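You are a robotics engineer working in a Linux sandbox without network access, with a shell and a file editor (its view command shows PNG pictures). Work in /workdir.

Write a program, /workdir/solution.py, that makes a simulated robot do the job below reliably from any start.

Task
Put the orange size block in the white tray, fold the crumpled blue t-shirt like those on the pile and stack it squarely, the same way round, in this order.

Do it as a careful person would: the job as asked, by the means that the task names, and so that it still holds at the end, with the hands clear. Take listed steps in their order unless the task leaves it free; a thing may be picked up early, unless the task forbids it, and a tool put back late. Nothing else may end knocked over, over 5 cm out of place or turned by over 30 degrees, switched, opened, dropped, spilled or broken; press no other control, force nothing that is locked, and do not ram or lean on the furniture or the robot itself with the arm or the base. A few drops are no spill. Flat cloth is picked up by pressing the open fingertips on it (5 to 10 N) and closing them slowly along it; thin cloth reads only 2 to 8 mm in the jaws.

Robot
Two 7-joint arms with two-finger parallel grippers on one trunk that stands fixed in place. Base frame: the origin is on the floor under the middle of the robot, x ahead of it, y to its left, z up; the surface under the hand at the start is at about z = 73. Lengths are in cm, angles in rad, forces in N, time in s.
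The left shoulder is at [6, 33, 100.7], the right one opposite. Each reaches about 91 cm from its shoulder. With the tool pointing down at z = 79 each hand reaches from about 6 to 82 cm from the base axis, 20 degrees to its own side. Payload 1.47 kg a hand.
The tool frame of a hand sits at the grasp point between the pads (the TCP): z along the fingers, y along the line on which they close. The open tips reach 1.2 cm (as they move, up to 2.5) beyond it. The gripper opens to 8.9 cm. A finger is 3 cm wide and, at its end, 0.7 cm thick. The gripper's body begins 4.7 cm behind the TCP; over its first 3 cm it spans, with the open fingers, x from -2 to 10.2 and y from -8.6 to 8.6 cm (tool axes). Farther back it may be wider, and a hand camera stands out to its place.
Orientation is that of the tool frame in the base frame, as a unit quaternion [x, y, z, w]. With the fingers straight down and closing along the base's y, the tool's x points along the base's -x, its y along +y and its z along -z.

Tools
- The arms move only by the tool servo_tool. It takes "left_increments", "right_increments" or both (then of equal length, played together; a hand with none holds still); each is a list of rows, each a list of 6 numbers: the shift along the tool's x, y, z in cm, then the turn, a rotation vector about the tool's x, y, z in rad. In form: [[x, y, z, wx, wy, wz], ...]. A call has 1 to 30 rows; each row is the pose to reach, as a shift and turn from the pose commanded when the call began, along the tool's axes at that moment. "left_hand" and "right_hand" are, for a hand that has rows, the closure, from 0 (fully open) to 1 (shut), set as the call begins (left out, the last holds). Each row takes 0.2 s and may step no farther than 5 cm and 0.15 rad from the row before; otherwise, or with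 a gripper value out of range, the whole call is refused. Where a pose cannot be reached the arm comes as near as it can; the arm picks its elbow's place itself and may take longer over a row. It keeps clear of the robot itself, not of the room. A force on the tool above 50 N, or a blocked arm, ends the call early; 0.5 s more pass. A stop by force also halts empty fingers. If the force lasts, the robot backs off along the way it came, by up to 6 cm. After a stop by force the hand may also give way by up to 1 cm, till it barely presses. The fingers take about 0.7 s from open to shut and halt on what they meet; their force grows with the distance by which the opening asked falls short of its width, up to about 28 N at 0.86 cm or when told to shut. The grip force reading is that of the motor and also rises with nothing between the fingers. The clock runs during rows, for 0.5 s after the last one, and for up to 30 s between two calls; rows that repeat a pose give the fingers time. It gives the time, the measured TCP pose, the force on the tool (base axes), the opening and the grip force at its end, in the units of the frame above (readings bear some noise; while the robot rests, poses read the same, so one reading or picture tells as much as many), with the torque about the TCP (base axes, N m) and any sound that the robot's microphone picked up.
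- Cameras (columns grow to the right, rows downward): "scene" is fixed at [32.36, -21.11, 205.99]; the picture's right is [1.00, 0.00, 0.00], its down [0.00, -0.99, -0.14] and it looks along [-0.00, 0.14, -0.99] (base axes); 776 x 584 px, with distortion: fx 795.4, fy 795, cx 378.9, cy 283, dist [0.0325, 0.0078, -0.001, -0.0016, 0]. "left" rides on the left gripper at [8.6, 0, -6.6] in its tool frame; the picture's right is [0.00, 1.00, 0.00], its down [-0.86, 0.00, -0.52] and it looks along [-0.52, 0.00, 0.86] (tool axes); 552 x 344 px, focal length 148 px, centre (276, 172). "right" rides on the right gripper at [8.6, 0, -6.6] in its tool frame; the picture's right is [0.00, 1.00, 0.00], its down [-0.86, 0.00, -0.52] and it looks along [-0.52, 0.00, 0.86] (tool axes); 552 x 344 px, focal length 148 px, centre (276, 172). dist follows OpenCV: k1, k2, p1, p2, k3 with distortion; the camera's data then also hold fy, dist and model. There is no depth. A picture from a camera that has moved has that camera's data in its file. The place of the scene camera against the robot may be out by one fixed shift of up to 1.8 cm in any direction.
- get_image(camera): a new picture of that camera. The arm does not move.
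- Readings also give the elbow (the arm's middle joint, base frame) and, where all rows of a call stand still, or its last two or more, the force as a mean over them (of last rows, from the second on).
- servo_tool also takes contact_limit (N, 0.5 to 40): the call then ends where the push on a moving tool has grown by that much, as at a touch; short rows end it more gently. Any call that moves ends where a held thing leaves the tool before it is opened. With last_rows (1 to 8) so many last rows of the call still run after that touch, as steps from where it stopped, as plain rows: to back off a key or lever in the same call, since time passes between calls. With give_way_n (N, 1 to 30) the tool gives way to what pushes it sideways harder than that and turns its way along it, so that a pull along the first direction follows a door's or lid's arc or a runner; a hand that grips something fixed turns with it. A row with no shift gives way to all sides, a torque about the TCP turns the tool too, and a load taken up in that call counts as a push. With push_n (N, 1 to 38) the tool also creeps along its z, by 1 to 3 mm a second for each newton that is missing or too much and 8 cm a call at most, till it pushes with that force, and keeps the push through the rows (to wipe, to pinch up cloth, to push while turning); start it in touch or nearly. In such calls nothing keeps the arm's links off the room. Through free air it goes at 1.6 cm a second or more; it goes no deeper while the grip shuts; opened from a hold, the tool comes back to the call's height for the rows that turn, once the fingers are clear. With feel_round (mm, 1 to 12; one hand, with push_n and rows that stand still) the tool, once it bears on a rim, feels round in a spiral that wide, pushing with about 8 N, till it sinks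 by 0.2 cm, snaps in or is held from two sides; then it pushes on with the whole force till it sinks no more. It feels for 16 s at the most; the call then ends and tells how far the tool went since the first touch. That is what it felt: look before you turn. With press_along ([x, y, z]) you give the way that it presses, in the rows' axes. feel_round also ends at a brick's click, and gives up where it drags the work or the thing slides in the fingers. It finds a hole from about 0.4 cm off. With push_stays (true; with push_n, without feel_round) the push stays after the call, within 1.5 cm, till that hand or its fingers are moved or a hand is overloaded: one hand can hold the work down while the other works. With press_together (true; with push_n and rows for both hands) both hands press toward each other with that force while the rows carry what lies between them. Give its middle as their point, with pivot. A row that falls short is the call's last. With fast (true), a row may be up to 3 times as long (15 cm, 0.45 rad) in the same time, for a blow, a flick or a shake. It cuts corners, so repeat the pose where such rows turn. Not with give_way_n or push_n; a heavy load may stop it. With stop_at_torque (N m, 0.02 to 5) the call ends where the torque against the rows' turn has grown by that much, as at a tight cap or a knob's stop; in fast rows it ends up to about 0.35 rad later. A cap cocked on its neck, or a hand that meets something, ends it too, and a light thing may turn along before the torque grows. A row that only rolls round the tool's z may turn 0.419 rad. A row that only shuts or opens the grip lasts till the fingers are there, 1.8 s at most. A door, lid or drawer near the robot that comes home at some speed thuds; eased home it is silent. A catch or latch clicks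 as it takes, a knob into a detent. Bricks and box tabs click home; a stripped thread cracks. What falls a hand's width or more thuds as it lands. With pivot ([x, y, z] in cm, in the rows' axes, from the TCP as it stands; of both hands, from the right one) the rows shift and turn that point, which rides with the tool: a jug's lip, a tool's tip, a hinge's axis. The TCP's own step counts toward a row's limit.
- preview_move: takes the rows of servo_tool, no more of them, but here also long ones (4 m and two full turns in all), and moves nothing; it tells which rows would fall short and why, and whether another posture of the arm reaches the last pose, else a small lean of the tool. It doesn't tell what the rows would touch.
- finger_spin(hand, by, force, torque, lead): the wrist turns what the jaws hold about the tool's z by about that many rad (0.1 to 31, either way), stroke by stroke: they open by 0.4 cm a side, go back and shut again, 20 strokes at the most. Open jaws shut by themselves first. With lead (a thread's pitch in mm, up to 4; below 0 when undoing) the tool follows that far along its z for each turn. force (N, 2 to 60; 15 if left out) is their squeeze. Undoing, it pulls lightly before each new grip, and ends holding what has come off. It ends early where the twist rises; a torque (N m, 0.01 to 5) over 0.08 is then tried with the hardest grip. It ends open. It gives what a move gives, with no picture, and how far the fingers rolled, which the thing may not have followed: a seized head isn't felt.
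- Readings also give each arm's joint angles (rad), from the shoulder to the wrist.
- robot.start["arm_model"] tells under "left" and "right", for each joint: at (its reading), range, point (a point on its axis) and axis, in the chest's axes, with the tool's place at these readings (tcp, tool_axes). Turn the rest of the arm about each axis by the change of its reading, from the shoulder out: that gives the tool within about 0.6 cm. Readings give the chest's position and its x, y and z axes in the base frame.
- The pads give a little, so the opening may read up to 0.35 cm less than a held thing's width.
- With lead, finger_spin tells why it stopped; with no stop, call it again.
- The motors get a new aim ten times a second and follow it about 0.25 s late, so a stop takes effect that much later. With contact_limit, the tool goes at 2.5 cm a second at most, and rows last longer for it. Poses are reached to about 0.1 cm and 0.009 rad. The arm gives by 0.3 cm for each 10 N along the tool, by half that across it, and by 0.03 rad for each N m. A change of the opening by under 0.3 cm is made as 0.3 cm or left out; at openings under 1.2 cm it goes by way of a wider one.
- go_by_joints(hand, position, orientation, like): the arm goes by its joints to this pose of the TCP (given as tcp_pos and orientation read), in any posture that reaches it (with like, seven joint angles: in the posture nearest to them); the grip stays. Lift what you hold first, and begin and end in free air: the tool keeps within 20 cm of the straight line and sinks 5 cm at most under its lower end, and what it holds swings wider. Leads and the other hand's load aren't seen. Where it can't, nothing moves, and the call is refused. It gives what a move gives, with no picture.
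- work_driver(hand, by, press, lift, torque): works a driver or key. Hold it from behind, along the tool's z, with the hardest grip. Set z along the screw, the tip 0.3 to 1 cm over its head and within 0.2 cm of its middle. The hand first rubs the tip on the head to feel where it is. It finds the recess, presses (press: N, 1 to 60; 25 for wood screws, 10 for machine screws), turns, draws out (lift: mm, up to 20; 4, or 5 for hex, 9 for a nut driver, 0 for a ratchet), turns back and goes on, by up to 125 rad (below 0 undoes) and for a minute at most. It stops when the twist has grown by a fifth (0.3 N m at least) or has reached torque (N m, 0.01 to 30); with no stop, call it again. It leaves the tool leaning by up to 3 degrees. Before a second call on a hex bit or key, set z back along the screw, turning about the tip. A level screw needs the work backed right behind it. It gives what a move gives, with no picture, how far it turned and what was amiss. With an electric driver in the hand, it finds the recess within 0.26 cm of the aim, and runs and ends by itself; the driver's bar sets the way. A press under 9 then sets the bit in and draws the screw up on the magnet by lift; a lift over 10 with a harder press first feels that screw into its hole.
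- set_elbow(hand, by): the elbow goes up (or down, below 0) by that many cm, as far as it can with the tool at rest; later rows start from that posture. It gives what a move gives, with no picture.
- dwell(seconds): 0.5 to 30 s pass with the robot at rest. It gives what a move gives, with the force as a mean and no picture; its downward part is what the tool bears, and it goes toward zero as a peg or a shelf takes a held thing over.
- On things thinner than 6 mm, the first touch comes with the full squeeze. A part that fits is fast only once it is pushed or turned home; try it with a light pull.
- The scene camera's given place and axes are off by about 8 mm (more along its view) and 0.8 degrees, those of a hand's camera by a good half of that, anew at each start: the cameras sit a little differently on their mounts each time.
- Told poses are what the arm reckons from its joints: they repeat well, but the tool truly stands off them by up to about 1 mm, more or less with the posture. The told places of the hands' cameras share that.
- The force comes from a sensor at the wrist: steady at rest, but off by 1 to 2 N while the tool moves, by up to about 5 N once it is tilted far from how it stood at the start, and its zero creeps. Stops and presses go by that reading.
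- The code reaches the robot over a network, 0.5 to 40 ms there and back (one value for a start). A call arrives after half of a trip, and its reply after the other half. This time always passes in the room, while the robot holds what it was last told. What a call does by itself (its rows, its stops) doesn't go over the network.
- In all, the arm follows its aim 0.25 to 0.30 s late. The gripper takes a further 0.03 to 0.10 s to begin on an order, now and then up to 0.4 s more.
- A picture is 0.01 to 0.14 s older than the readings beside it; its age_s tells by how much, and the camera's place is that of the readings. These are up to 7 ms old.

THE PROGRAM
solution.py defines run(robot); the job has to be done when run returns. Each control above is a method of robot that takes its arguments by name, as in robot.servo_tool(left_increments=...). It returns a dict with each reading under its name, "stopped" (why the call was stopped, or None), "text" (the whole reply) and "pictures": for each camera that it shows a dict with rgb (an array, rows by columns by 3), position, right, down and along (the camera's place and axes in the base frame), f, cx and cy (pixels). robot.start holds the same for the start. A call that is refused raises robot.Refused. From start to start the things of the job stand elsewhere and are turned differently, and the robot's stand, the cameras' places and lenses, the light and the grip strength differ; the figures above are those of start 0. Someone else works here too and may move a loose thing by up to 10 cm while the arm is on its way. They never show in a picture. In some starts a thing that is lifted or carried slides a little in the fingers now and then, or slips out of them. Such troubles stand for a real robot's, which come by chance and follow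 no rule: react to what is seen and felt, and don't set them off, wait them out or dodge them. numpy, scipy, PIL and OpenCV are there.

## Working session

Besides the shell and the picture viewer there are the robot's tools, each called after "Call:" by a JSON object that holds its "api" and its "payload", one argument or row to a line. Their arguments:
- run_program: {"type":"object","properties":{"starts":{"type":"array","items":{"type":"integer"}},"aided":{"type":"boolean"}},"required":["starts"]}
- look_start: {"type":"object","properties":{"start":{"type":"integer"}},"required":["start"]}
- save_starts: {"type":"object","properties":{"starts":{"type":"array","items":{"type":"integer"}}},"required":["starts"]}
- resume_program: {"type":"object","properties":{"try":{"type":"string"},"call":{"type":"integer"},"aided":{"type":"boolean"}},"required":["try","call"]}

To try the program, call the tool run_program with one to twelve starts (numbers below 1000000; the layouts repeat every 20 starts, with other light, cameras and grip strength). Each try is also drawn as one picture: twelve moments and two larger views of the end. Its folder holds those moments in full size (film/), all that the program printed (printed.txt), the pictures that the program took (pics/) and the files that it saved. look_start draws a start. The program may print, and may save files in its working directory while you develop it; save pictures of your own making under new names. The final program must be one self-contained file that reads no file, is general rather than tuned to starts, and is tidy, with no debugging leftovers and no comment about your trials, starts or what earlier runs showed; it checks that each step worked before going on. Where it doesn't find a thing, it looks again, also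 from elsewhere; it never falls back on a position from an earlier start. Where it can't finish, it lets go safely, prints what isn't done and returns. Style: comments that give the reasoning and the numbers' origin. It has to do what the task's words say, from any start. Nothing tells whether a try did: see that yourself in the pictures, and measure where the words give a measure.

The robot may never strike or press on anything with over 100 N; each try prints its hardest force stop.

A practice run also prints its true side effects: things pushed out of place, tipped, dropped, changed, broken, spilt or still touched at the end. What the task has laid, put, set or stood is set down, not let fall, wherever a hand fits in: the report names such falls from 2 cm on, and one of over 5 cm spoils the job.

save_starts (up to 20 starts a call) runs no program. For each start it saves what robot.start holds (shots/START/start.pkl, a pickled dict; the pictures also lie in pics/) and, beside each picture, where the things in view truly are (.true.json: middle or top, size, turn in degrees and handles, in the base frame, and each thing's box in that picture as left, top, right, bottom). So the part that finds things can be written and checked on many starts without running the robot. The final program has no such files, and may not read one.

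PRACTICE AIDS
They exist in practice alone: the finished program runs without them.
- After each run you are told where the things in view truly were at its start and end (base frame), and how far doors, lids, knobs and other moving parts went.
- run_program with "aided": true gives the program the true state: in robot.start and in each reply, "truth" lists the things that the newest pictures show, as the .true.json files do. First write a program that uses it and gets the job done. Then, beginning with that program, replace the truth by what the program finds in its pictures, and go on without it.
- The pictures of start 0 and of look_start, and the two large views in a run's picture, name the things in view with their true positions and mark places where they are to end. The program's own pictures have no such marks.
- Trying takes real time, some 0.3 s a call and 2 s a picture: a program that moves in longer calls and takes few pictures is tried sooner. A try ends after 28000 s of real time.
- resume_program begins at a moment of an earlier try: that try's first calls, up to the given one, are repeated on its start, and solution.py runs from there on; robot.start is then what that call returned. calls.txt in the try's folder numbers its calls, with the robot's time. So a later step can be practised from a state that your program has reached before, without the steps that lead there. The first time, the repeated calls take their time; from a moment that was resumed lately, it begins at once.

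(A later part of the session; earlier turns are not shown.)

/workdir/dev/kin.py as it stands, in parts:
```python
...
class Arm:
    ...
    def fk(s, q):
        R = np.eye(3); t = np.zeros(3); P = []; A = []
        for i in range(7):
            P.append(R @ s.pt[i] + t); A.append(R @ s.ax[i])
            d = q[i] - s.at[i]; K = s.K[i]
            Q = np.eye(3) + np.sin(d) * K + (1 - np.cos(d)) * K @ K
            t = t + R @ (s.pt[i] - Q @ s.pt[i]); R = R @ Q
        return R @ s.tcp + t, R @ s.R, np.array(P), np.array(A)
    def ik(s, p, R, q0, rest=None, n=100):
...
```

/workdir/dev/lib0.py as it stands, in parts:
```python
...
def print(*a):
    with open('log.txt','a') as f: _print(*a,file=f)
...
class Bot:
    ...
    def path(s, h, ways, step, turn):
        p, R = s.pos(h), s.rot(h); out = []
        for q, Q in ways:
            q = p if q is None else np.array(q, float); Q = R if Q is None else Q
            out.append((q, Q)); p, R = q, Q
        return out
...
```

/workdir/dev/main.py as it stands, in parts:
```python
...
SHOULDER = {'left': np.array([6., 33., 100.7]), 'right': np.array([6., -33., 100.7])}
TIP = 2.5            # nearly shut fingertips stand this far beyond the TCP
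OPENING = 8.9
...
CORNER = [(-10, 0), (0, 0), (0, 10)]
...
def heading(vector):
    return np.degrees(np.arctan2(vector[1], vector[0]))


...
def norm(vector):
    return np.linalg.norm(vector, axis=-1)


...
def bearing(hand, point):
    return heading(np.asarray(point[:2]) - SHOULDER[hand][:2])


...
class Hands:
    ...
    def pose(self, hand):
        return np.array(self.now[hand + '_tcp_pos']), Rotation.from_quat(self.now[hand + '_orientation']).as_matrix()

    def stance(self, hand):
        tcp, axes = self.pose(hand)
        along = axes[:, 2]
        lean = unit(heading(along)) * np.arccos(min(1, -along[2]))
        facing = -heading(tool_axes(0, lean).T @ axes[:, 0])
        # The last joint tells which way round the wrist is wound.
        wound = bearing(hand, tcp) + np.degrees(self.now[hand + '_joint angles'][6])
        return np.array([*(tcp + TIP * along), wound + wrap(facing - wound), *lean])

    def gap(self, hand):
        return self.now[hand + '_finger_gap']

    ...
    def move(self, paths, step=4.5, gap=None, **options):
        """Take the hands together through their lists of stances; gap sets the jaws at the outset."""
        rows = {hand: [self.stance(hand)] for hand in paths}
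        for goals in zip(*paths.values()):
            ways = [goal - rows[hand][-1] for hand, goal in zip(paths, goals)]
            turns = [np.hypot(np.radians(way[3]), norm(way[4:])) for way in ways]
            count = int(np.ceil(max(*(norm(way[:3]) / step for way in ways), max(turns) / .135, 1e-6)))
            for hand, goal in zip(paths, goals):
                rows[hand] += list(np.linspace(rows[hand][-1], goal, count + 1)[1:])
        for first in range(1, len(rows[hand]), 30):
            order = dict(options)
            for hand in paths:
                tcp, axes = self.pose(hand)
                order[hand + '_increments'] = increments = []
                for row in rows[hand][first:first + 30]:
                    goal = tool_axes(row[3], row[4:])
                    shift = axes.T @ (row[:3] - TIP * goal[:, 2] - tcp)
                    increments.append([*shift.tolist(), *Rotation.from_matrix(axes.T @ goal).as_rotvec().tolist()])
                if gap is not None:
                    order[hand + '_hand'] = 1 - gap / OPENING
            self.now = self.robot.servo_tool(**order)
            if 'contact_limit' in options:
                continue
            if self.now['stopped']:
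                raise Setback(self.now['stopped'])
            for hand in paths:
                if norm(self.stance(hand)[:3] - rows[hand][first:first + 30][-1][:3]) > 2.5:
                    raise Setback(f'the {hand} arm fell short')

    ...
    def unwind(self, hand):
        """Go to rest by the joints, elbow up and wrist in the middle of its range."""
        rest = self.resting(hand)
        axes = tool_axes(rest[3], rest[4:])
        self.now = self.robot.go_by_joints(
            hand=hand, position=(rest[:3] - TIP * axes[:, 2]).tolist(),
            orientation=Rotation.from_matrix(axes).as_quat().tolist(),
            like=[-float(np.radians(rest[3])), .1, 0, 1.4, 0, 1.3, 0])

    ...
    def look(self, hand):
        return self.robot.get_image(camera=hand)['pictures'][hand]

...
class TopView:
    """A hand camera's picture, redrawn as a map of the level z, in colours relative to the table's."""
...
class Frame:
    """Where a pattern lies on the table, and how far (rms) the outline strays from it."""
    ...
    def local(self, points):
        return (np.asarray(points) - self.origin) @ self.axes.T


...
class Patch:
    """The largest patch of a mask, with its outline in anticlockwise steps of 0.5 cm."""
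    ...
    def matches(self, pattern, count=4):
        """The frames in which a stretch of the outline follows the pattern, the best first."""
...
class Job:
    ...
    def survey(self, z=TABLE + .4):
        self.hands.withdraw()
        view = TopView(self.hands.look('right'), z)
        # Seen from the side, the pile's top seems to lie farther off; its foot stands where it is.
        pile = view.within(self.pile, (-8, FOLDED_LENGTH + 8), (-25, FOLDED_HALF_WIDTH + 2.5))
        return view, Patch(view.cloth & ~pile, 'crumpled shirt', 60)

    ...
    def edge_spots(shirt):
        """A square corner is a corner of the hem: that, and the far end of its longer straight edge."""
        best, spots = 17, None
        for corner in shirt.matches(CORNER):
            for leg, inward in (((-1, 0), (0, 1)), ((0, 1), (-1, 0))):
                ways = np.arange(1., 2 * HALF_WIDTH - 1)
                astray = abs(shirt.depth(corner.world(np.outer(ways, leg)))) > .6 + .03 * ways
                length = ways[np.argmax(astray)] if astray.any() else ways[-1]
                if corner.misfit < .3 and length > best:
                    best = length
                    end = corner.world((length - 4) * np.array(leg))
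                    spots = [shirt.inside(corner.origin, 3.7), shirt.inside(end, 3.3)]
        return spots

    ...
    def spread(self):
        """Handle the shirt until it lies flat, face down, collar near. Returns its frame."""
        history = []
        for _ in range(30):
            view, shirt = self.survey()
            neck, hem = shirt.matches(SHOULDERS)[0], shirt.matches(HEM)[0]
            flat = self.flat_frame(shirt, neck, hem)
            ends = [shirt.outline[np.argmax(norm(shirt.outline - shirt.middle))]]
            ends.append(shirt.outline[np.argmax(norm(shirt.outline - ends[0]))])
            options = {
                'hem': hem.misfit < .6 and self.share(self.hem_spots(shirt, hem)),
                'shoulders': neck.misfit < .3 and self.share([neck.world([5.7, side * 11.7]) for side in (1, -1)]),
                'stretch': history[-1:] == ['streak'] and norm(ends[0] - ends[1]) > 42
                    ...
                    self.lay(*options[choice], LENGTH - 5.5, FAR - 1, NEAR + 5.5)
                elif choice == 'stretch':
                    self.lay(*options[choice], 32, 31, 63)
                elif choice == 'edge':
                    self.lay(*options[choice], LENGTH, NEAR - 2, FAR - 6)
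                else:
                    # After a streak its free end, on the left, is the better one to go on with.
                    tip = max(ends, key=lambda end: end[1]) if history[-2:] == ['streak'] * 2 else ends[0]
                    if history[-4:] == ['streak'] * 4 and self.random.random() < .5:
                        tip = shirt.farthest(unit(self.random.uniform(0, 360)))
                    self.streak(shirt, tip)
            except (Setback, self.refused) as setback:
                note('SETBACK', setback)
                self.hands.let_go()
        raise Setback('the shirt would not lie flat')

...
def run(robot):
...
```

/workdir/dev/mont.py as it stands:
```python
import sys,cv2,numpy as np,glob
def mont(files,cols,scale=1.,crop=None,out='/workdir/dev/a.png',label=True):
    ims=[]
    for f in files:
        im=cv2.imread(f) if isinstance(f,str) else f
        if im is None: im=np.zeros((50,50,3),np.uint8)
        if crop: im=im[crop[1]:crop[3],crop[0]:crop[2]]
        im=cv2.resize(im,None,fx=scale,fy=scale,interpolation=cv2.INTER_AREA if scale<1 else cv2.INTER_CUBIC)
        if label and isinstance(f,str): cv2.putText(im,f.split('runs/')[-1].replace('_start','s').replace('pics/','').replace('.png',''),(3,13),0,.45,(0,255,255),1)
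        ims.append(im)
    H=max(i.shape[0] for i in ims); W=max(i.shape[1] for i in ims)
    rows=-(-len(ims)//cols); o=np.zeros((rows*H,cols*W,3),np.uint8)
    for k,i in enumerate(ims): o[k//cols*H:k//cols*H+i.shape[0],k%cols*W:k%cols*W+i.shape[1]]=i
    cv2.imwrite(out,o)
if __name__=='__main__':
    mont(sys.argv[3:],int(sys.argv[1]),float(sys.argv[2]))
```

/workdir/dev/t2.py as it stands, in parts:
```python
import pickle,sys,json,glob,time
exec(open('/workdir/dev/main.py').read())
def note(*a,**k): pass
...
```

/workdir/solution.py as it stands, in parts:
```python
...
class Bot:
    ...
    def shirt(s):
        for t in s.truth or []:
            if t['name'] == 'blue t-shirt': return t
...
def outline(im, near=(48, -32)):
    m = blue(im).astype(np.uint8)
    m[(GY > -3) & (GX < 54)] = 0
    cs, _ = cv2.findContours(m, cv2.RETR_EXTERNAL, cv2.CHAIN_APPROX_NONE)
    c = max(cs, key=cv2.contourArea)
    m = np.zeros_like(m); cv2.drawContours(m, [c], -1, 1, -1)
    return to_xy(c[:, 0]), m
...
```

View /workdir/dev/a.png

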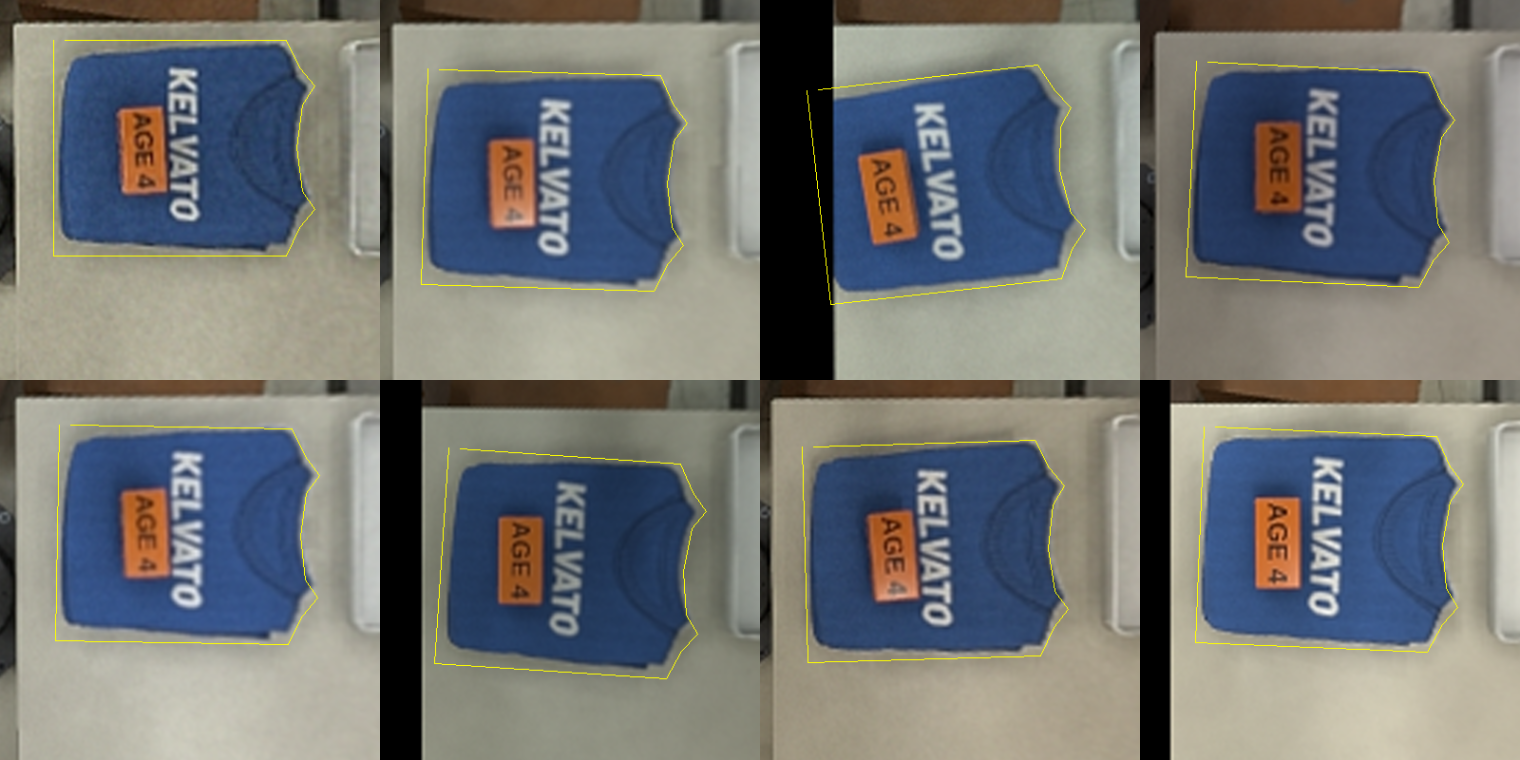

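```bash
cd /workdir/dev; sed -i 's/view = TopView(self.hands.look(.right.), self.pile_top)/view = TopView(self.hands.look("right"), self.pile_top - 1)/' main.py; sed -i "s/look(\"right\")/look('right')/" main.py; cat > mock.py <<'EOF'
import pickle,sys,os,copy
os.makedirs('/tmp/mock',exist_ok=True); os.chdir('/tmp/mock'); os.system('rm -f /tmp/mock/*')
exec(open('/workdir/dev/main.py').read()); exec(open('/workdir/dev/tail.py').read())
sys.path.insert(0,'/workdir/dev'); from kin import Arm as KArm
def old(f,flip=False,base='/workdir/runs/009_start1/o1.png'):
    im=cv2.imread('/workdir/runs/'+f)[...,::-1].copy()
    if flip:
        a=im[140:340,30:228].copy(); im[140:340,30:228]=a[::-1,::-1]
    return dict(rgb=im,position=[55,-27.5,10073.],right=[1,0,0],down=[0,-1,0],along=[0,0,-1],f=40000,cx=160.5,cy=230.5)
class Mock:
    class Refused(Exception): pass
    def __init__(s,seq):
        s.start=pickle.load(open('/workdir/shots/1/start.pkl','rb')); s.now=dict(s.start); s.seq=seq; s.k=0
        s.arm={h:KArm(s.start,h) for h in SHOULDER}; s.block=True; s.t=0
    def put(s,h,p,R,q0=None):
        q0=np.array(s.now[h+'_joint angles']) if q0 is None else q0
        q,e,e2=s.arm[h].ik(p,R,q0,None,25)
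        if e>.7 or e2>.03: print('IK short',s.t,h,p.round(1),round(e,1),round(e2,2),q.round(2))
        cam=p+R@[10.2,0,-4.7]
        if cam[2]<74: print('camera low',s.t,h,cam)
        s.now[h+'_tcp_pos']=p.tolist(); s.now[h+'_orientation']=Rotation.from_matrix(R).as_quat().tolist(); s.now[h+'_joint angles']=q.tolist()
    def servo_tool(s,**kw):
        s.now=dict(s.now); n=0; rel=False
        for h in SHOULDER:
            if h+'_increments' in kw:
                rows=np.array(kw[h+'_increments']); n=len(rows); assert 1<=n<=30
                prev=np.zeros(6)
                p=np.array(s.now[h+'_tcp_pos']); R=Rotation.from_quat(s.now[h+'_orientation']).as_matrix()
                for r in rows:
                    assert norm(r[:3]-prev[:3])<=5,(norm(r[:3]-prev[:3]),h)
                    assert (Rotation.from_rotvec(prev[3:]).inv()*Rotation.from_rotvec(r[3:])).magnitude()<=.15
                    prev=r; s.put(h,p+R@r[:3],R@Rotation.from_rotvec(r[3:]).as_matrix())
                if h+'_hand' in kw:
                    g=(1-kw[h+'_hand'])*8.9; assert 0<=kw[h+'_hand']<=1
                    if g>1 and s.now[h+'_finger_gap']==.3: rel=True
                    s.now[h+'_finger_gap']=max(g,3.4 if s.block else .3)
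        s.k+=rel; s.t+=n*.2+.5; s.now['time_s']=round(s.t,1); s.now['stopped']=None
        return s.now
    def go_by_joints(s,hand,position,orientation,like):
        s.now=dict(s.now); s.put(hand,np.array(position),Rotation.from_quat(orientation).as_matrix(),np.array(like)); s.block=False; return s.now
    def get_image(s,camera):
        if camera=='left' or s.now['right_tcp_pos'][1]>-10: p=s.start['pictures']['left']
        else: p=s.seq[min(s.k,len(s.seq)-1)]
        return dict(pictures={camera:p})
if __name__=='__main__':
    seq=[old('003_start1/o0.png'),old('004_start1/o2.png'),old('003_start0/o3.png'),old('003_start12/o3.png'),old('003_start3/o3.png'),old('003_start1/o3.png'),old('008_start1/o1.png'),old('009_start1/o1.png'),old('009_start1/o1.png'),old('009_start1/o2.png',1),old('009_start1/o2.png',1),old('012_start1/o1.png',1),old('012_start1/o1.png',1),old('012_start1/o2.png',1),old('014_start1/o1.png',1)]
    n=[0]
    def bit(self,p): n[0]+=1; return n[0]>1
    Job.block_in_tray=bit
    run(Mock(seq)); os.system("grep -v '^  [0-9]' log.txt")
EOF
python3 mock.py 2>&1 | cut -c1-250 | tail -70
```

```text
IK short 275.90000000000003 right [ 33.1 -43.7  76.8] 22.7 0.9 [-0.36  2.01 -3.    2.98  0.21  3.06  2.99]
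IK short 277.6 right [ 33.1 -43.7  76.8] 22.7 0.9 [-0.35  2.01 -3.    2.99  0.2   3.06  2.97]
IK short 278.3 right [ 33.1 -43.7  81.3] 19.9 0.67 [-0.34  2.01 -3.    2.75  0.23  3.06  3.  ]
IK short 278.3 right [ 33.1 -43.7  85.8] 16.6 0.48 [-0.34  2.01 -3.    2.57  0.23  3.06  3.  ]
IK short 278.3 right [ 35.4 -42.1  89.2] 14.7 0.31 [-0.27  2.01 -3.    2.38  0.18  3.06  3.  ]
IK short 278.3 right [ 37.8 -40.5  92.6] 12.8 0.14 [-0.21  2.01 -3.    2.19  0.13  3.06  3.  ]
IK short 278.3 right [ 40.2 -39.   96. ] 10.6 0.17 [-0.17  2.01 -3.    1.97  0.09  3.06  3.  ]
IK short 278.3 right [ 42.5 -37.4  99.4] 9.0 0.36 [-0.12  1.98 -3.    1.73  0.05  3.06  3.  ]
IK short 278.3 right [ 44.9 -35.8 102.8] 10.5 0.42 [-0.09  1.81 -3.    1.5   0.02  3.06  3.  ]
IK short 278.3 right [ 47.3 -34.2 106.2] 13.8 0.55 [-0.07  1.58 -3.    1.15  0.04  3.06  3.  ]
IK short 278.3 right [ 49.6 -32.6 109.6] 13.4 1.75 [ 0.06  1.39 -2.97  1.01  1.54  3.06  3.  ]
IK short 278.3 right [ 52. -31. 113.] 0.7 2.33 [ 0.67  1.55 -2.69  1.58  1.57  2.59  3.  ]
IK short 280.8 right [ 53.1 -31.4 111.1] 0.2 2.5 [ 0.66  1.51 -2.58  1.5   1.59  2.61  3.  ]
IK short 280.8 right [ 54.2 -31.8 109.1] 0.2 2.62 [ 0.69  1.55 -2.54  1.52  1.57  2.54  3.  ]
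IK short 280.8 right [ 55.3 -32.3 107.2] 0.2 2.75 [ 0.72  1.57 -2.48  1.57  1.58  2.47  3.  ]
IK short 280.8 right [ 56.4 -32.7 105.3] 0.2 2.88 [ 0.74  1.58 -2.42  1.56  1.58  2.43  3.  ]
IK short 280.8 right [ 57.5 -33.1 103.4] 0.2 3.01 [ 0.77  1.59 -2.36  1.59  1.58  2.35  3.  ]
IK short 280.8 right [ 58.6 -33.5 101.4] 0.3 3.14 [ 0.78  1.59 -2.29  1.59  1.59  2.3   3.  ]
IK short 309.5999999999999 right [ 52.9  -0.7 105.1] 0.0 0.14 [ 1.34  1.37 -2.15  1.41  1.61  2.18  3.  ]
IK short 309.5999999999999 right [ 52.9  -0.7 105. ] 0.0 0.27 [ 1.36  1.35 -2.13  1.41  1.58  2.16  3.  ]
IK short 309.5999999999999 right [ 52.9  -0.7 104.9] 0.0 0.4 [ 1.36  1.35 -2.12  1.41  1.57  2.15  3.  ]
IK short 309.5999999999999 right [ 52.9  -0.7 104.9] 0.0 0.53 [ 1.36  1.35 -2.12  1.41  1.57  2.15  3.  ]
IK short 309.5999999999999 right [ 52.9  -0.7 104.8] 0.0 0.67 [ 1.36  1.35 -2.12  1.42  1.57  2.15  3.  ]
IK short 309.5999999999999 right [ 52.9  -0.7 104.8] 0.0 0.8 [ 1.36  1.35 -2.12  1.42  1.57  2.15  3.  ]
IK short 309.5999999999999 right [ 52.9  -0.7 104.7] 0.0 0.93 [ 1.37  1.35 -2.12  1.42  1.57  2.15  3.  ]
IK short 309.5999999999999 right [ 52.9  -0.7 104.6] 0.0 1.07 [ 1.37  1.35 -2.12  1.42  1.57  2.15  3.  ]
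IK short 309.5999999999999 right [ 52.9  -0.7 104.6] 0.0 1.2 [ 1.37  1.35 -2.12  1.42  1.57  2.15  3.  ]
IK short 309.5999999999999 right [ 52.9  -0.7 104.5] 0.0 1.33 [ 1.37  1.35 -2.12  1.43  1.57  2.14  3.  ]
IK short 309.5999999999999 right [ 52.9  -0.7 104.4] 0.0 1.46 [ 1.37  1.36 -2.12  1.43  1.57  2.14  3.  ]
IK short 309.5999999999999 right [ 52.9  -0.7 104.4] 0.0 1.6 [ 1.37  1.36 -2.12  1.43  1.57  2.14  3.  ]
IK short 309.5999999999999 right [ 52.9  -0.7 104.3] 0.1 1.73 [ 1.37  1.36 -2.12  1.43  1.57  2.14  3.  ]
IK short 309.5999999999999 right [ 52.9  -0.7 104.2] 0.1 1.86 [ 1.37  1.36 -2.11  1.43  1.57  2.14  3.  ]
IK short 309.5999999999999 right [ 52.9  -0.7 104.2] 0.1 2.0 [ 1.37  1.36 -2.11  1.44  1.57  2.14  3.  ]
IK short 309.5999999999999 right [ 52.9  -0.7 104.1] 0.1 2.13 [ 1.37  1.36 -2.11  1.44  1.57  2.14  3.  ]
IK short 309.5999999999999 right [ 52.9  -0.7 104.1] 0.1 2.26 [ 1.37  1.36 -2.11  1.44  1.57  2.14  3.  ]
IK short 309.5999999999999 right [ 52.9  -0.7 104. ] 0.1 2.4 [ 1.38  1.36 -2.11  1.44  1.57  2.14  3.  ]
IK short 309.5999999999999 right [ 52.9  -0.7 103.9] 0.1 2.53 [ 1.38  1.37 -2.11  1.44  1.57  2.14  3.  ]
IK short 316.0999999999999 right [ 52.9  -0.7 103.9] 0.1 2.66 [ 1.38  1.37 -2.11  1.45  1.57  2.14  3.  ]
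IK short 316.0999999999999 right [ 52.9  -0.7 103.8] 0.1 2.79 [ 1.38  1.37 -2.11  1.45  1.57  2.13  3.  ]
IK short 316.0999999999999 right [ 52.9  -0.7 103.7] 0.1 2.93 [ 1.38  1.37 -2.11  1.45  1.57  2.13  3.  ]
IK short 316.0999999999999 right [ 52.9  -0.7 103.7] 0.1 3.06 [ 1.38  1.37 -2.11  1.45  1.57  2.13  3.  ]
IK short 324.7999999999999 right [ 38.9 -13.2  98.4] 0.0 0.04 [ 1.62  1.76 -2.33  2.18  1.34  2.33  3.  ]
IK short 324.7999999999999 right [ 39.5 -14.1  99.1] 0.0 0.09 [ 1.4   1.89 -2.49  2.15  1.43  2.55  3.  ]
IK short 324.7999999999999 right [ 40.2 -15.   99.9] 0.0 0.17 [ 1.18  1.98 -2.66  2.11  1.52  2.74  3.  ]
IK short 324.7999999999999 right [ 40.9 -15.9 100.6] 0.0 0.26 [ 1.04  2.   -2.75  2.08  1.56  2.83  3.  ]
IK short 324.7999999999999 right [ 41.5 -16.8 101.3] 0.0 0.36 [ 0.98  1.98 -2.78  2.05  1.57  2.85  3.  ]
IK short 324.7999999999999 right [ 42.2 -17.7 102.1] 0.0 0.47 [ 0.94  1.96 -2.79  2.03  1.57  2.86  3.  ]
IK short 324.7999999999999 right [ 42.8 -18.6 102.8] 0.0 0.58 [ 0.9   1.93 -2.8   2.    1.57  2.86  3.  ]
IK short 324.7999999999999 right [ 43.5 -19.4 103.5] 0.0 0.69 [ 0.87  1.91 -2.81  1.97  1.57  2.86  3.  ]
IK short 324.7999999999999 right [ 44.1 -20.3 104.3] 0.0 0.8 [ 0.84  1.88 -2.8   1.93  1.57  2.86  3.  ]
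IK short 324.7999999999999 right [ 44.8 -21.2 105. ] 0.0 0.92 [ 0.82  1.85 -2.8   1.9   1.57  2.85  3.  ]
IK short 324.7999999999999 right [ 45.4 -22.1 105.7] 0.1 1.04 [ 0.8   1.83 -2.79  1.87  1.57  2.84  3.  ]
IK short 324.7999999999999 right [ 46.1 -23.  106.4] 0.1 1.16 [ 0.78  1.8  -2.79  1.84  1.57  2.82  3.  ]
IK short 324.7999999999999 right [ 46.8 -23.9 107.2] 0.1 1.29 [ 0.76  1.77 -2.77  1.8   1.57  2.81  3.  ]
IK short 324.7999999999999 right [ 47.4 -24.8 107.9] 0.1 1.41 [ 0.75  1.73 -2.76  1.77  1.57  2.79  3.  ]
IK short 331.2999999999999 right [ 48.1 -25.7 108.6] 0.1 1.54 [ 0.73  1.7  -2.75  1.73  1.57  2.77  3.  ]
IK short 331.2999999999999 right [ 48.7 -26.6 109.4] 0.1 1.68 [ 0.72  1.67 -2.73  1.69  1.57  2.75  3.  ]
IK short 331.2999999999999 right [ 49.4 -27.4 110.1] 0.1 1.81 [ 0.71  1.63 -2.71  1.65  1.57  2.73  3.  ]
IK short 331.2999999999999 right [ 50.  -28.3 110.8] 0.1 1.94 [ 0.69  1.6  -2.7   1.61  1.57  2.71  3.  ]
IK short 331.2999999999999 right [ 50.7 -29.2 111.5] 0.1 2.08 [ 0.68  1.56 -2.68  1.57  1.57  2.68  3.  ]
IK short 331.2999999999999 right [ 51.3 -30.1 112.3] 0.1 2.22 [ 0.67  1.53 -2.66  1.52  1.57  2.66  3.  ]
IK short 331.2999999999999 right [ 52. -31. 113.] 0.1 2.36 [ 0.65  1.49 -2.64  1.48  1.57  2.64  3.  ]
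IK short 333.1999999999999 right [ 50.2 -27.2 112.6] 0.2 2.39 [ 0.71  1.54 -2.69  1.53  1.57  2.69  3.  ]
IK short 333.1999999999999 right [ 48.4 -23.3 112.3] 0.2 2.44 [ 0.77  1.58 -2.75  1.58  1.57  2.75  3.  ]
IK short 333.1999999999999 right [ 46.7 -19.5 112. ] 0.3 2.51 [ 0.84  1.61 -2.78  1.61  1.57  2.79  3.  ]
IK short 333.1999999999999 right [ 44.9 -15.7 111.6] 0.3 2.59 [ 0.93  1.63 -2.8   1.63  1.57  2.8   3.  ]
IK short 333.1999999999999 right [ 43.1 -11.8 111.2] 0.3 2.7 [ 1.03  1.64 -2.8   1.64  1.58  2.8   3.  ]
IK short 333.1999999999999 right [ 41.3  -8.  110.9] 0.4 2.82 [ 1.15  1.63 -2.77  1.64  1.58  2.77  3.  ]
IK short 333.1999999999999 right [ 39.6  -4.2 110.6] 0.4 2.96 [ 1.27  1.62 -2.72  1.62  1.58  2.72  3.  ]
IK short 333.1999999999999 right [ 37.8  -0.3 110.2] 0.5 3.1 [ 1.4   1.6  -2.66  1.59  1.58  2.66  3.  ]
```

```bash
cd /workdir/dev; python3 mock.py 2>&1 | cut -c1-200 > /tmp/m.txt; grep -v "^IK" /tmp/m.txt | tail -30; grep "^IK" /tmp/m.txt | awk '{k=$3 $4} k!=p{print} {p=k}' | head -12; cd /tmp/mock; python3 /workdir/dev/mont.py 6 .37 v*.png
```

```text
## v00 t=22 call=18 real=1 pile [50.2, 6.9] 178.00 0.64
## v01 t=24 call=20 real=1 spread streak  neck 0.72 hem 3.68 apart 28.7 ends 24.2 area 304 print False
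## v02 t=39 call=28 real=2 spread stretch  neck 0.49 hem 1.22 apart 45.9 ends 43.4 area 435 print True
## v03 t=65 call=37 real=3 spread streak  neck 0.48 hem 1.31 apart 28.4 ends 45.4 area 530 print True
## v04 t=82 call=45 real=3 spread stretch  neck 0.65 hem 0.98 apart 28.0 ends 42.8 area 586 print False
## v05 t=108 call=54 real=4 spread streak  neck 0.28 hem 1.65 apart 25.3 ends 44.2 area 837 print False
## v06 t=126 call=62 real=5 spread stretch  neck 0.12 hem 1.27 apart 20.4 ends 43.0 area 875 print False
## v07 t=152 call=71 real=6 spread hem  neck 0.69 hem 0.52 apart 18.5 ends 49.9 area 1109 print True
## v08 t=170 call=79 real=7 spread hem flat neck 0.20 hem 0.43 apart 0.1 ends 50.9 area 1396 print False
## v09 t=200 call=89 real=8 swap [29.2, -9.5] [57.8, -9.5]
## v10 t=223 call=98 real=9 spread shoulders flat neck 0.19 hem 0.23 apart 0.6 ends 50.3 area 1404 print False
## v11 t=223 call=99 real=9 hem corner 1 [24.3, -30.7] [43.8, 16.1]
## v12 t=236 call=106 real=9 sleeve 1 [24.3, -30.7] 16.40
## v13 t=246 call=113 real=9 hem corner -1 [24.3, -30.8] [44.8, -8.8]
## v14 t=272 call=122 real=10 sleeve -1 [24.3, -30.8] 7.32
## v15 t=281 call=129 real=10 strip [24.3, -30.1] [[7.80, 8.20, 8.50, 8.60, 9.20, 9.50, 9.70, 10.20], [8.40, 8.80, 9.20, 9.60, 9.80, 9.50, 9.40, 9.00]]
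## v16 t=297 call=137 real=11 pile [50.2, 6.9] 178.00 0.64
## v17 t=300 call=139 real=11 packet 23.42 [8.88, 9.88]
## v18 t=336 call=151 real=12 pile [49.8, 7.0] 178.14 1.12
END t=338 real=12
 [ 33.2 -38.6  76.9] 21.9 0.9 [-0.14  2.01 -3.    2.99  0.12  3.06  3.  ]
IK short 44.1 right [ 51.1 -48.   79.7] 0.0 0.05 [-1.57  1.12  1.45  2.12 -1.23  1.24 -3.  ]
IK short 50.6 right [ 51.1 -48.   82.6] 0.0 2.11 [-1.53  1.7   1.81  2.09 -1.57  1.84 -3.  ]
IK short 87.40000000000005 right [ 42.3 -49.7  79.4] 0.0 0.08 [-1.85  1.84  1.75  2.37 -1.63  1.89 -3.  ]
IK short 93.90000000000005 right [ 42.3 -49.7  82.6] 0.1 2.47 [-1.81  1.84  1.85  2.35 -1.57  1.96 -3.  ]
IK short 131.50000000000009 right [ 50.3 -48.4  79.2] 0.0 0.15 [-1.58  1.73  1.73  2.12 -1.63  1.79 -3.  ]
IK short 138.00000000000009 right [ 50.3 -48.4  82.6] 0.1 2.68 [-1.56  1.71  1.81  2.11 -1.57  1.85 -3.  ]
IK short 175.40000000000012 right [ 26.3 -45.2  79.5] 0.0 0.06 [-2.47  2.01  1.71  2.92 -1.54  2.03 -3.  ]
IK short 181.90000000000012 right [ 26.3 -45.2  82.6] 2.9 2.39 [-2.57  2.01  1.82  3.01 -1.51  2.06 -3.  ]
IK short 214.8000000000001 right [ 61.6 -41.7  94.3] 0.0 0.04 [-0.66  0.38  0.6   1.68 -0.23  1.15  3.  ]
IK short 221.3000000000001 right [ 54.4 -33.7 108.3] 0.1 1.55 [ 0.68  1.56 -2.51  1.55  1.57  2.51  3.  ]
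IK short 223.2000000000001 right [ 52.9 -30.2 111.4] 0.1 2.26 [ 0.69  1.51 -2.6   1.5   1.58  2.6   3.  ]
IK short 227.5000000000001 right [ 66.9 -16.7  77. ] 0.0 0.6 [ 1.06  1.57 -1.6   1.4   1.57  1.6   3.  ]
```

View /workdir/dev/a.png

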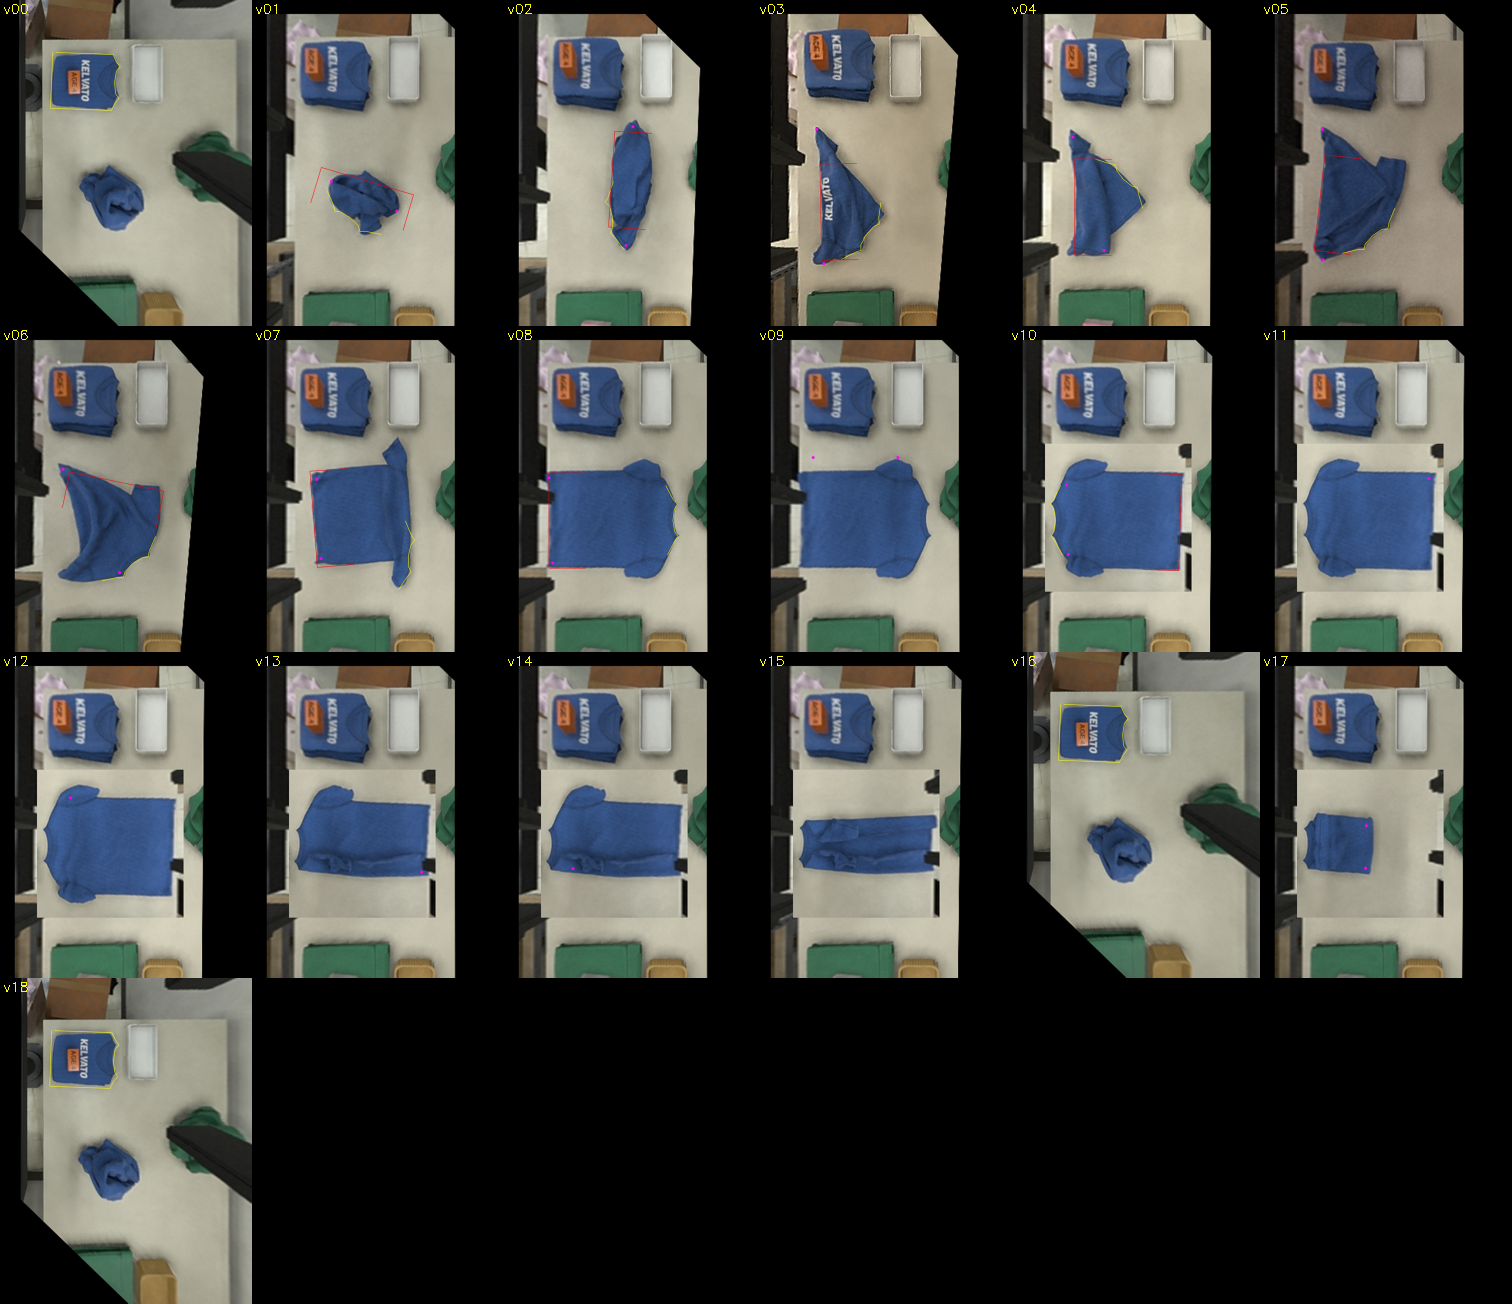

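```bash
cd /workdir/dev; cat > t3.py <<'EOF'
import pickle
exec(open('/workdir/dev/main.py').read())
from kin import Arm
S=pickle.load(open('/workdir/shots/1/start.pkl','rb'))
for h in SHOULDER:
    a=Arm(S,h)
    for q in ([0,.1,0,1.4,0,1.3,0],[0,.1,0,1.4,0,1.3,1],[.5,.1,0,1.4,0,1.3,0],S[h+'_joint angles']):
        p,R,_,_=a.fk(np.array(q)); print(h,q,p.round(1),round(bearing(h,p)),round(heading(R[:,0])),R[:,2].round(2))
EOF
python3 t3.py; grep -n "^  [0-9]" /tmp/mock/log.txt | sed -n 12,28p | cut -c1-250
```

```text
left [0, 0.1, 0, 1.4, 0, 1.3, 0] [ 63.2  33.  118.8] 0 0 [ 0.33  0.   -0.94]
left [0, 0.1, 0, 1.4, 0, 1.3, 1] [ 63.2  33.  118.8] 0 59 [ 0.33  0.   -0.94]
left [0.5, 0.1, 0, 1.4, 0, 1.3, 0] [ 56.2   5.6 118.8] -29 -29 [ 0.29 -0.16 -0.94]
left [0.737, -0.244, -0.073, 1.927, -0.017, 1.459, -2.473] [ 38.2   8.4 109.5] -37 -180 [-0.  0. -1.]
right [0, 0.1, 0, 1.4, 0, 1.3, 0] [ 63.2 -33.  118.8] 0 0 [ 0.33  0.   -0.94]
right [0, 0.1, 0, 1.4, 0, 1.3, 1] [ 63.2 -33.  118.8] 0 -59 [ 0.33  0.   -0.94]
right [0.5, 0.1, 0, 1.4, 0, 1.3, 0] [ 56.2  -5.6 118.8] 29 29 [ 0.29  0.16 -0.94]
right [-1.037, -0.604, 0.682, 2.065, 0.365, 1.569, 2.693] [ 41.  -35.6 109.6] -4 -180 [-0. -0. -1.]
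13:  16 19.7 servo n=20 L [38.0, 28.000000000000007, 103.5] F=[0.0, 0.0, 0.0] g=5.2 j=[-0.1, -0.5, 0.2, 2.3, 0.1, 1.3, -0.1] 
14:  17 22.0 servo n=9 R [36.0, 4.000000000000007, 109.5] F=[0.0, 0.0, 0.0] g=8.88 j=[0.4, -0.0, 0.5, 1.7, 0.0, 1.5, 0.9] 
16:  19 24.5 servo n=10 R [52.0, -31.0, 113.0] F=[0.0, 0.0, 0.0] g=8.88 j=[-0.0, -0.0, 0.0, 1.6, 0.0, 1.6, -0.0] 
18:  21 26.8 servo n=9 R [37.85301507537689, -27.257537688442213, 77.0] F=[0.0, 0.0, 0.0] g=4.0 j=[-0.0, -0.0, 0.2, 2.8, 0.0, 0.4, 0.8] 
19:  22 27.7 servo n=2 push_n R [37.85301507537689, -27.257537688442213, 77.0] F=[0.0, 0.0, 0.0] g=4.0 j=[-0.0, -0.0, 0.2, 2.8, 0.0, 0.4, 0.8] 
20:  23 28.6 servo n=2 push_n R [37.85301507537689, -27.257537688442213, 77.0] F=[0.0, 0.0, 0.0] g=0.3 j=[-0.0, -0.0, 0.2, 2.8, 0.0, 0.4, 0.8] 
21:  24 35.1 servo n=30 R [39.0, -52.25, 80.8125] F=[0.0, 0.0, 0.0] g=0.3 j=[-0.2, 0.0, -0.3, 2.6, 0.0, 0.6, -0.9] 
22:  25 35.8 servo n=1 R [38.0, -55.0, 78.0] F=[0.0, 0.0, 0.0] g=0.3 j=[-0.2, 0.1, -0.4, 2.5, 0.1, 0.5, -1.0] 
23:  26 36.5 servo n=1 R [38.0, -55.0, 78.0] F=[0.0, 0.0, 0.0] g=4.0 j=[-0.2, 0.1, -0.4, 2.5, 0.1, 0.5, -1.0] 
24:  27 39.2 servo n=11 R [52.00000000000001, -30.99999999999999, 113.00000000000001] F=[0.0, 0.0, 0.0] g=4.0 j=[0.0, -0.0, 0.0, 1.6, 0.0, 1.6, -0.0] 
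26:  29 42.3 servo n=13 L [53.49310344827586, -7.894827586206887, 77.0] F=[0.0, 0.0, 0.0] g=3.5 j=[0.4, 0.8, 0.4, 1.5, -0.4, 0.9, -0.7] R [51.05344827586207, -48.01379310344828, 77.0] F=[0.0, 0.0, 0.0] g=3.5 j=[-0.2, 0.4, -0.1, 2.2, 0.1, 0.6, -1.9] 
27:  30 43.2 servo n=2 push_n L [53.49310344827586, -7.894827586206887, 77.0] F=[0.0, 0.0, 0.0] g=3.5 j=[0.4, 0.8, 0.4, 1.5, -0.4, 0.9, -0.7] R [51.05344827586207, -48.01379310344828, 77.0] F=[0.0, 0.0, 0.0] g=3.5 j=[-0.2, 0.4, -0.1, 2.2, 0.1, 0.6, -
28:  31 44.1 servo n=2 push_n L [53.49310344827586, -7.894827586206887, 77.0] F=[0.0, 0.0, 0.0] g=0.3 j=[0.4, 0.8, 0.4, 1.5, -0.4, 0.9, -0.7] R [51.05344827586207, -48.01379310344828, 77.0] F=[0.0, 0.0, 0.0] g=0.3 j=[-0.2, 0.4, -0.1, 2.2, 0.1, 0.6, -
29:  32 50.6 servo n=30 L [53.49310344827587, -7.894827586206891, 82.42553191489361] F=[0.0, 0.0, 0.0] g=0.3 j=[0.4, 0.7, 0.5, 1.5, -0.4, 1.0, -0.7] R [51.05344827586206, -48.01379310344828, 82.42553191489361] F=[0.0, 0.0, 0.0] g=0.3 j=[-1.5, 1.7, 1.
30:  33 56.3 servo n=26 L [44.0, -6.903462291143974, 112.5] F=[0.0, 0.0, 0.0] g=0.3 j=[0.4, 0.4, 0.6, 1.2, -0.2, 1.7, -0.6] R [44.0, -47.096537708856026, 112.50000000000001] F=[0.0, 0.0, 0.0] g=0.3 j=[-1.4, 1.3, 2.4, 1.7, -1.1, 2.3, -1.0] 
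31:  34 60.6 servo n=19 L [62.86066732066207, -9.798587653356266, 76.77761789414252] F=[0.0, 0.0, 0.0] g=0.3 j=[0.4, 1.1, 0.4, 1.0, -0.4, 1.0, -0.8] R [63.0, -50.096537708856026, 76.7] F=[0.0, 0.0, 0.0] g=0.3 j=[-1.2, 1.8, 1.8, 1.6, -1.8, 1.8, -1.2] 
32:  35 61.3 servo n=1 L [62.86066732066207, -9.798587653356266, 76.77761789414252] F=[0.0, 0.0, 0.0] g=4.0 j=[0.4, 1.1, 0.4, 1.0, -0.4, 1.0, -0.8] R [63.0, -50.096537708856026, 76.7] F=[0.0, 0.0, 0.0] g=4.0 j=[-1.2, 1.8, 1.8, 1.6, -1.8, 1.8, -1.2] 
```

```bash
cd /workdir/dev; python3 - <<'EOF'
s=open('main.py').read()
s=s.replace("TIP = 2.5  ","MIRROR = {'left': 1, 'right': -1}  # the right arm's joints count the other way round\nTIP = 2.5  ")
s=s.replace("bearing(hand, tcp) + np.degrees(","bearing(hand, tcp) + MIRROR[hand] * np.degrees(")
s=s.replace("like=[-float(np.radians(rest[3])),","like=[-MIRROR[hand] * float(np.radians(rest[3])),")
open('main.py','w').write(s)
EOF
python3 mock.py 2>&1 | cut -c1-200 > /tmp/m.txt; grep -v "^IK" /tmp/m.txt | tail -3; grep "^IK" /tmp/m.txt | awk '{k=$3 $4} k!=p{print} {p=k}' | head -12
cat > t4.py <<'EOF'
from mock import *
for f in ['003_start0/o3.png','003_start12/o3.png','003_start3/o3.png','003_start1/o3.png']:
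    v=TopView(old(f),73.4); p=Patch(v.cloth&(v.Y<-5),'s',50); print(f,[(c.origin.round(),round(c.misfit,2)) for c in p.matches(CORNER)],Job.edge_spots(p))
EOF
python3 t4.py
```

```text
## v17 t=245 call=131 real=9 packet 23.42 [8.88, 9.88]
## v18 t=266 call=140 real=10 pile [49.8, 7.0] 178.14 1.12
END t=268 real=10
003_start0/o3.png [(array([ 54., -38.]), np.float32(0.42)), (array([ 31., -52.]), np.float32(0.97)), (array([ 36., -12.]), np.float32(1.12)), (array([ 46., -51.]), np.float32(1.14))] None
003_start12/o3.png [(array([ 57., -34.]), np.float32(0.25)), (array([ 31., -50.]), np.float32(0.45)), (array([ 44., -52.]), np.float32(0.53)), (array([ 35., -11.]), np.float32(1.27))] [array([ 54.29276316, -33.45723684]), array([ 44.09288991, -22.42889908])]
003_start3/o3.png [(array([ 59., -20.]), np.float32(0.2)), (array([ 30., -53.]), np.float32(0.6)), (array([ 35., -10.]), np.float32(0.91)), (array([ 55., -43.]), np.float32(1.29))] None
003_start1/o3.png [(array([ 64., -19.]), np.float32(0.28)), (array([ 32., -48.]), np.float32(0.96)), (array([ 34., -13.]), np.float32(1.05)), (array([ 34., -52.]), np.float32(1.13))] None
```

```bash
cd /workdir/dev; python3 - <<'EOF'
s=open('main.py').read()
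s=s.replace("if corner.misfit < .3 and","if corner.misfit < .45 and")
s=s.replace("""                    if history[-4:] ==""","""                    if history[-2:] == ['stretch', 'streak']:
                        tip = shirt.outline[np.argmax(abs(Frame(ends[0], heading(ends[1] - ends[0])).local(shirt.outline)[:, 1]))]
                    if history[-4:] ==""")
s=s.replace("for _ in range(30):\n            view, shirt = self.survey()","for _ in range(9):\n            view, shirt = self.survey()")
open('main.py','w').write(s)
EOF
cat > build.sh <<'EOF'
#!/bin/bash
cd /workdir/dev; cat main.py tail.py $1 > ../solution.py; python3 -m py_compile ../solution.py; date
EOF
python3 mock.py 2>&1 | tail -1; bash build.sh
```

```text
END t=262 real=10
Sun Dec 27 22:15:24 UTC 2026
```

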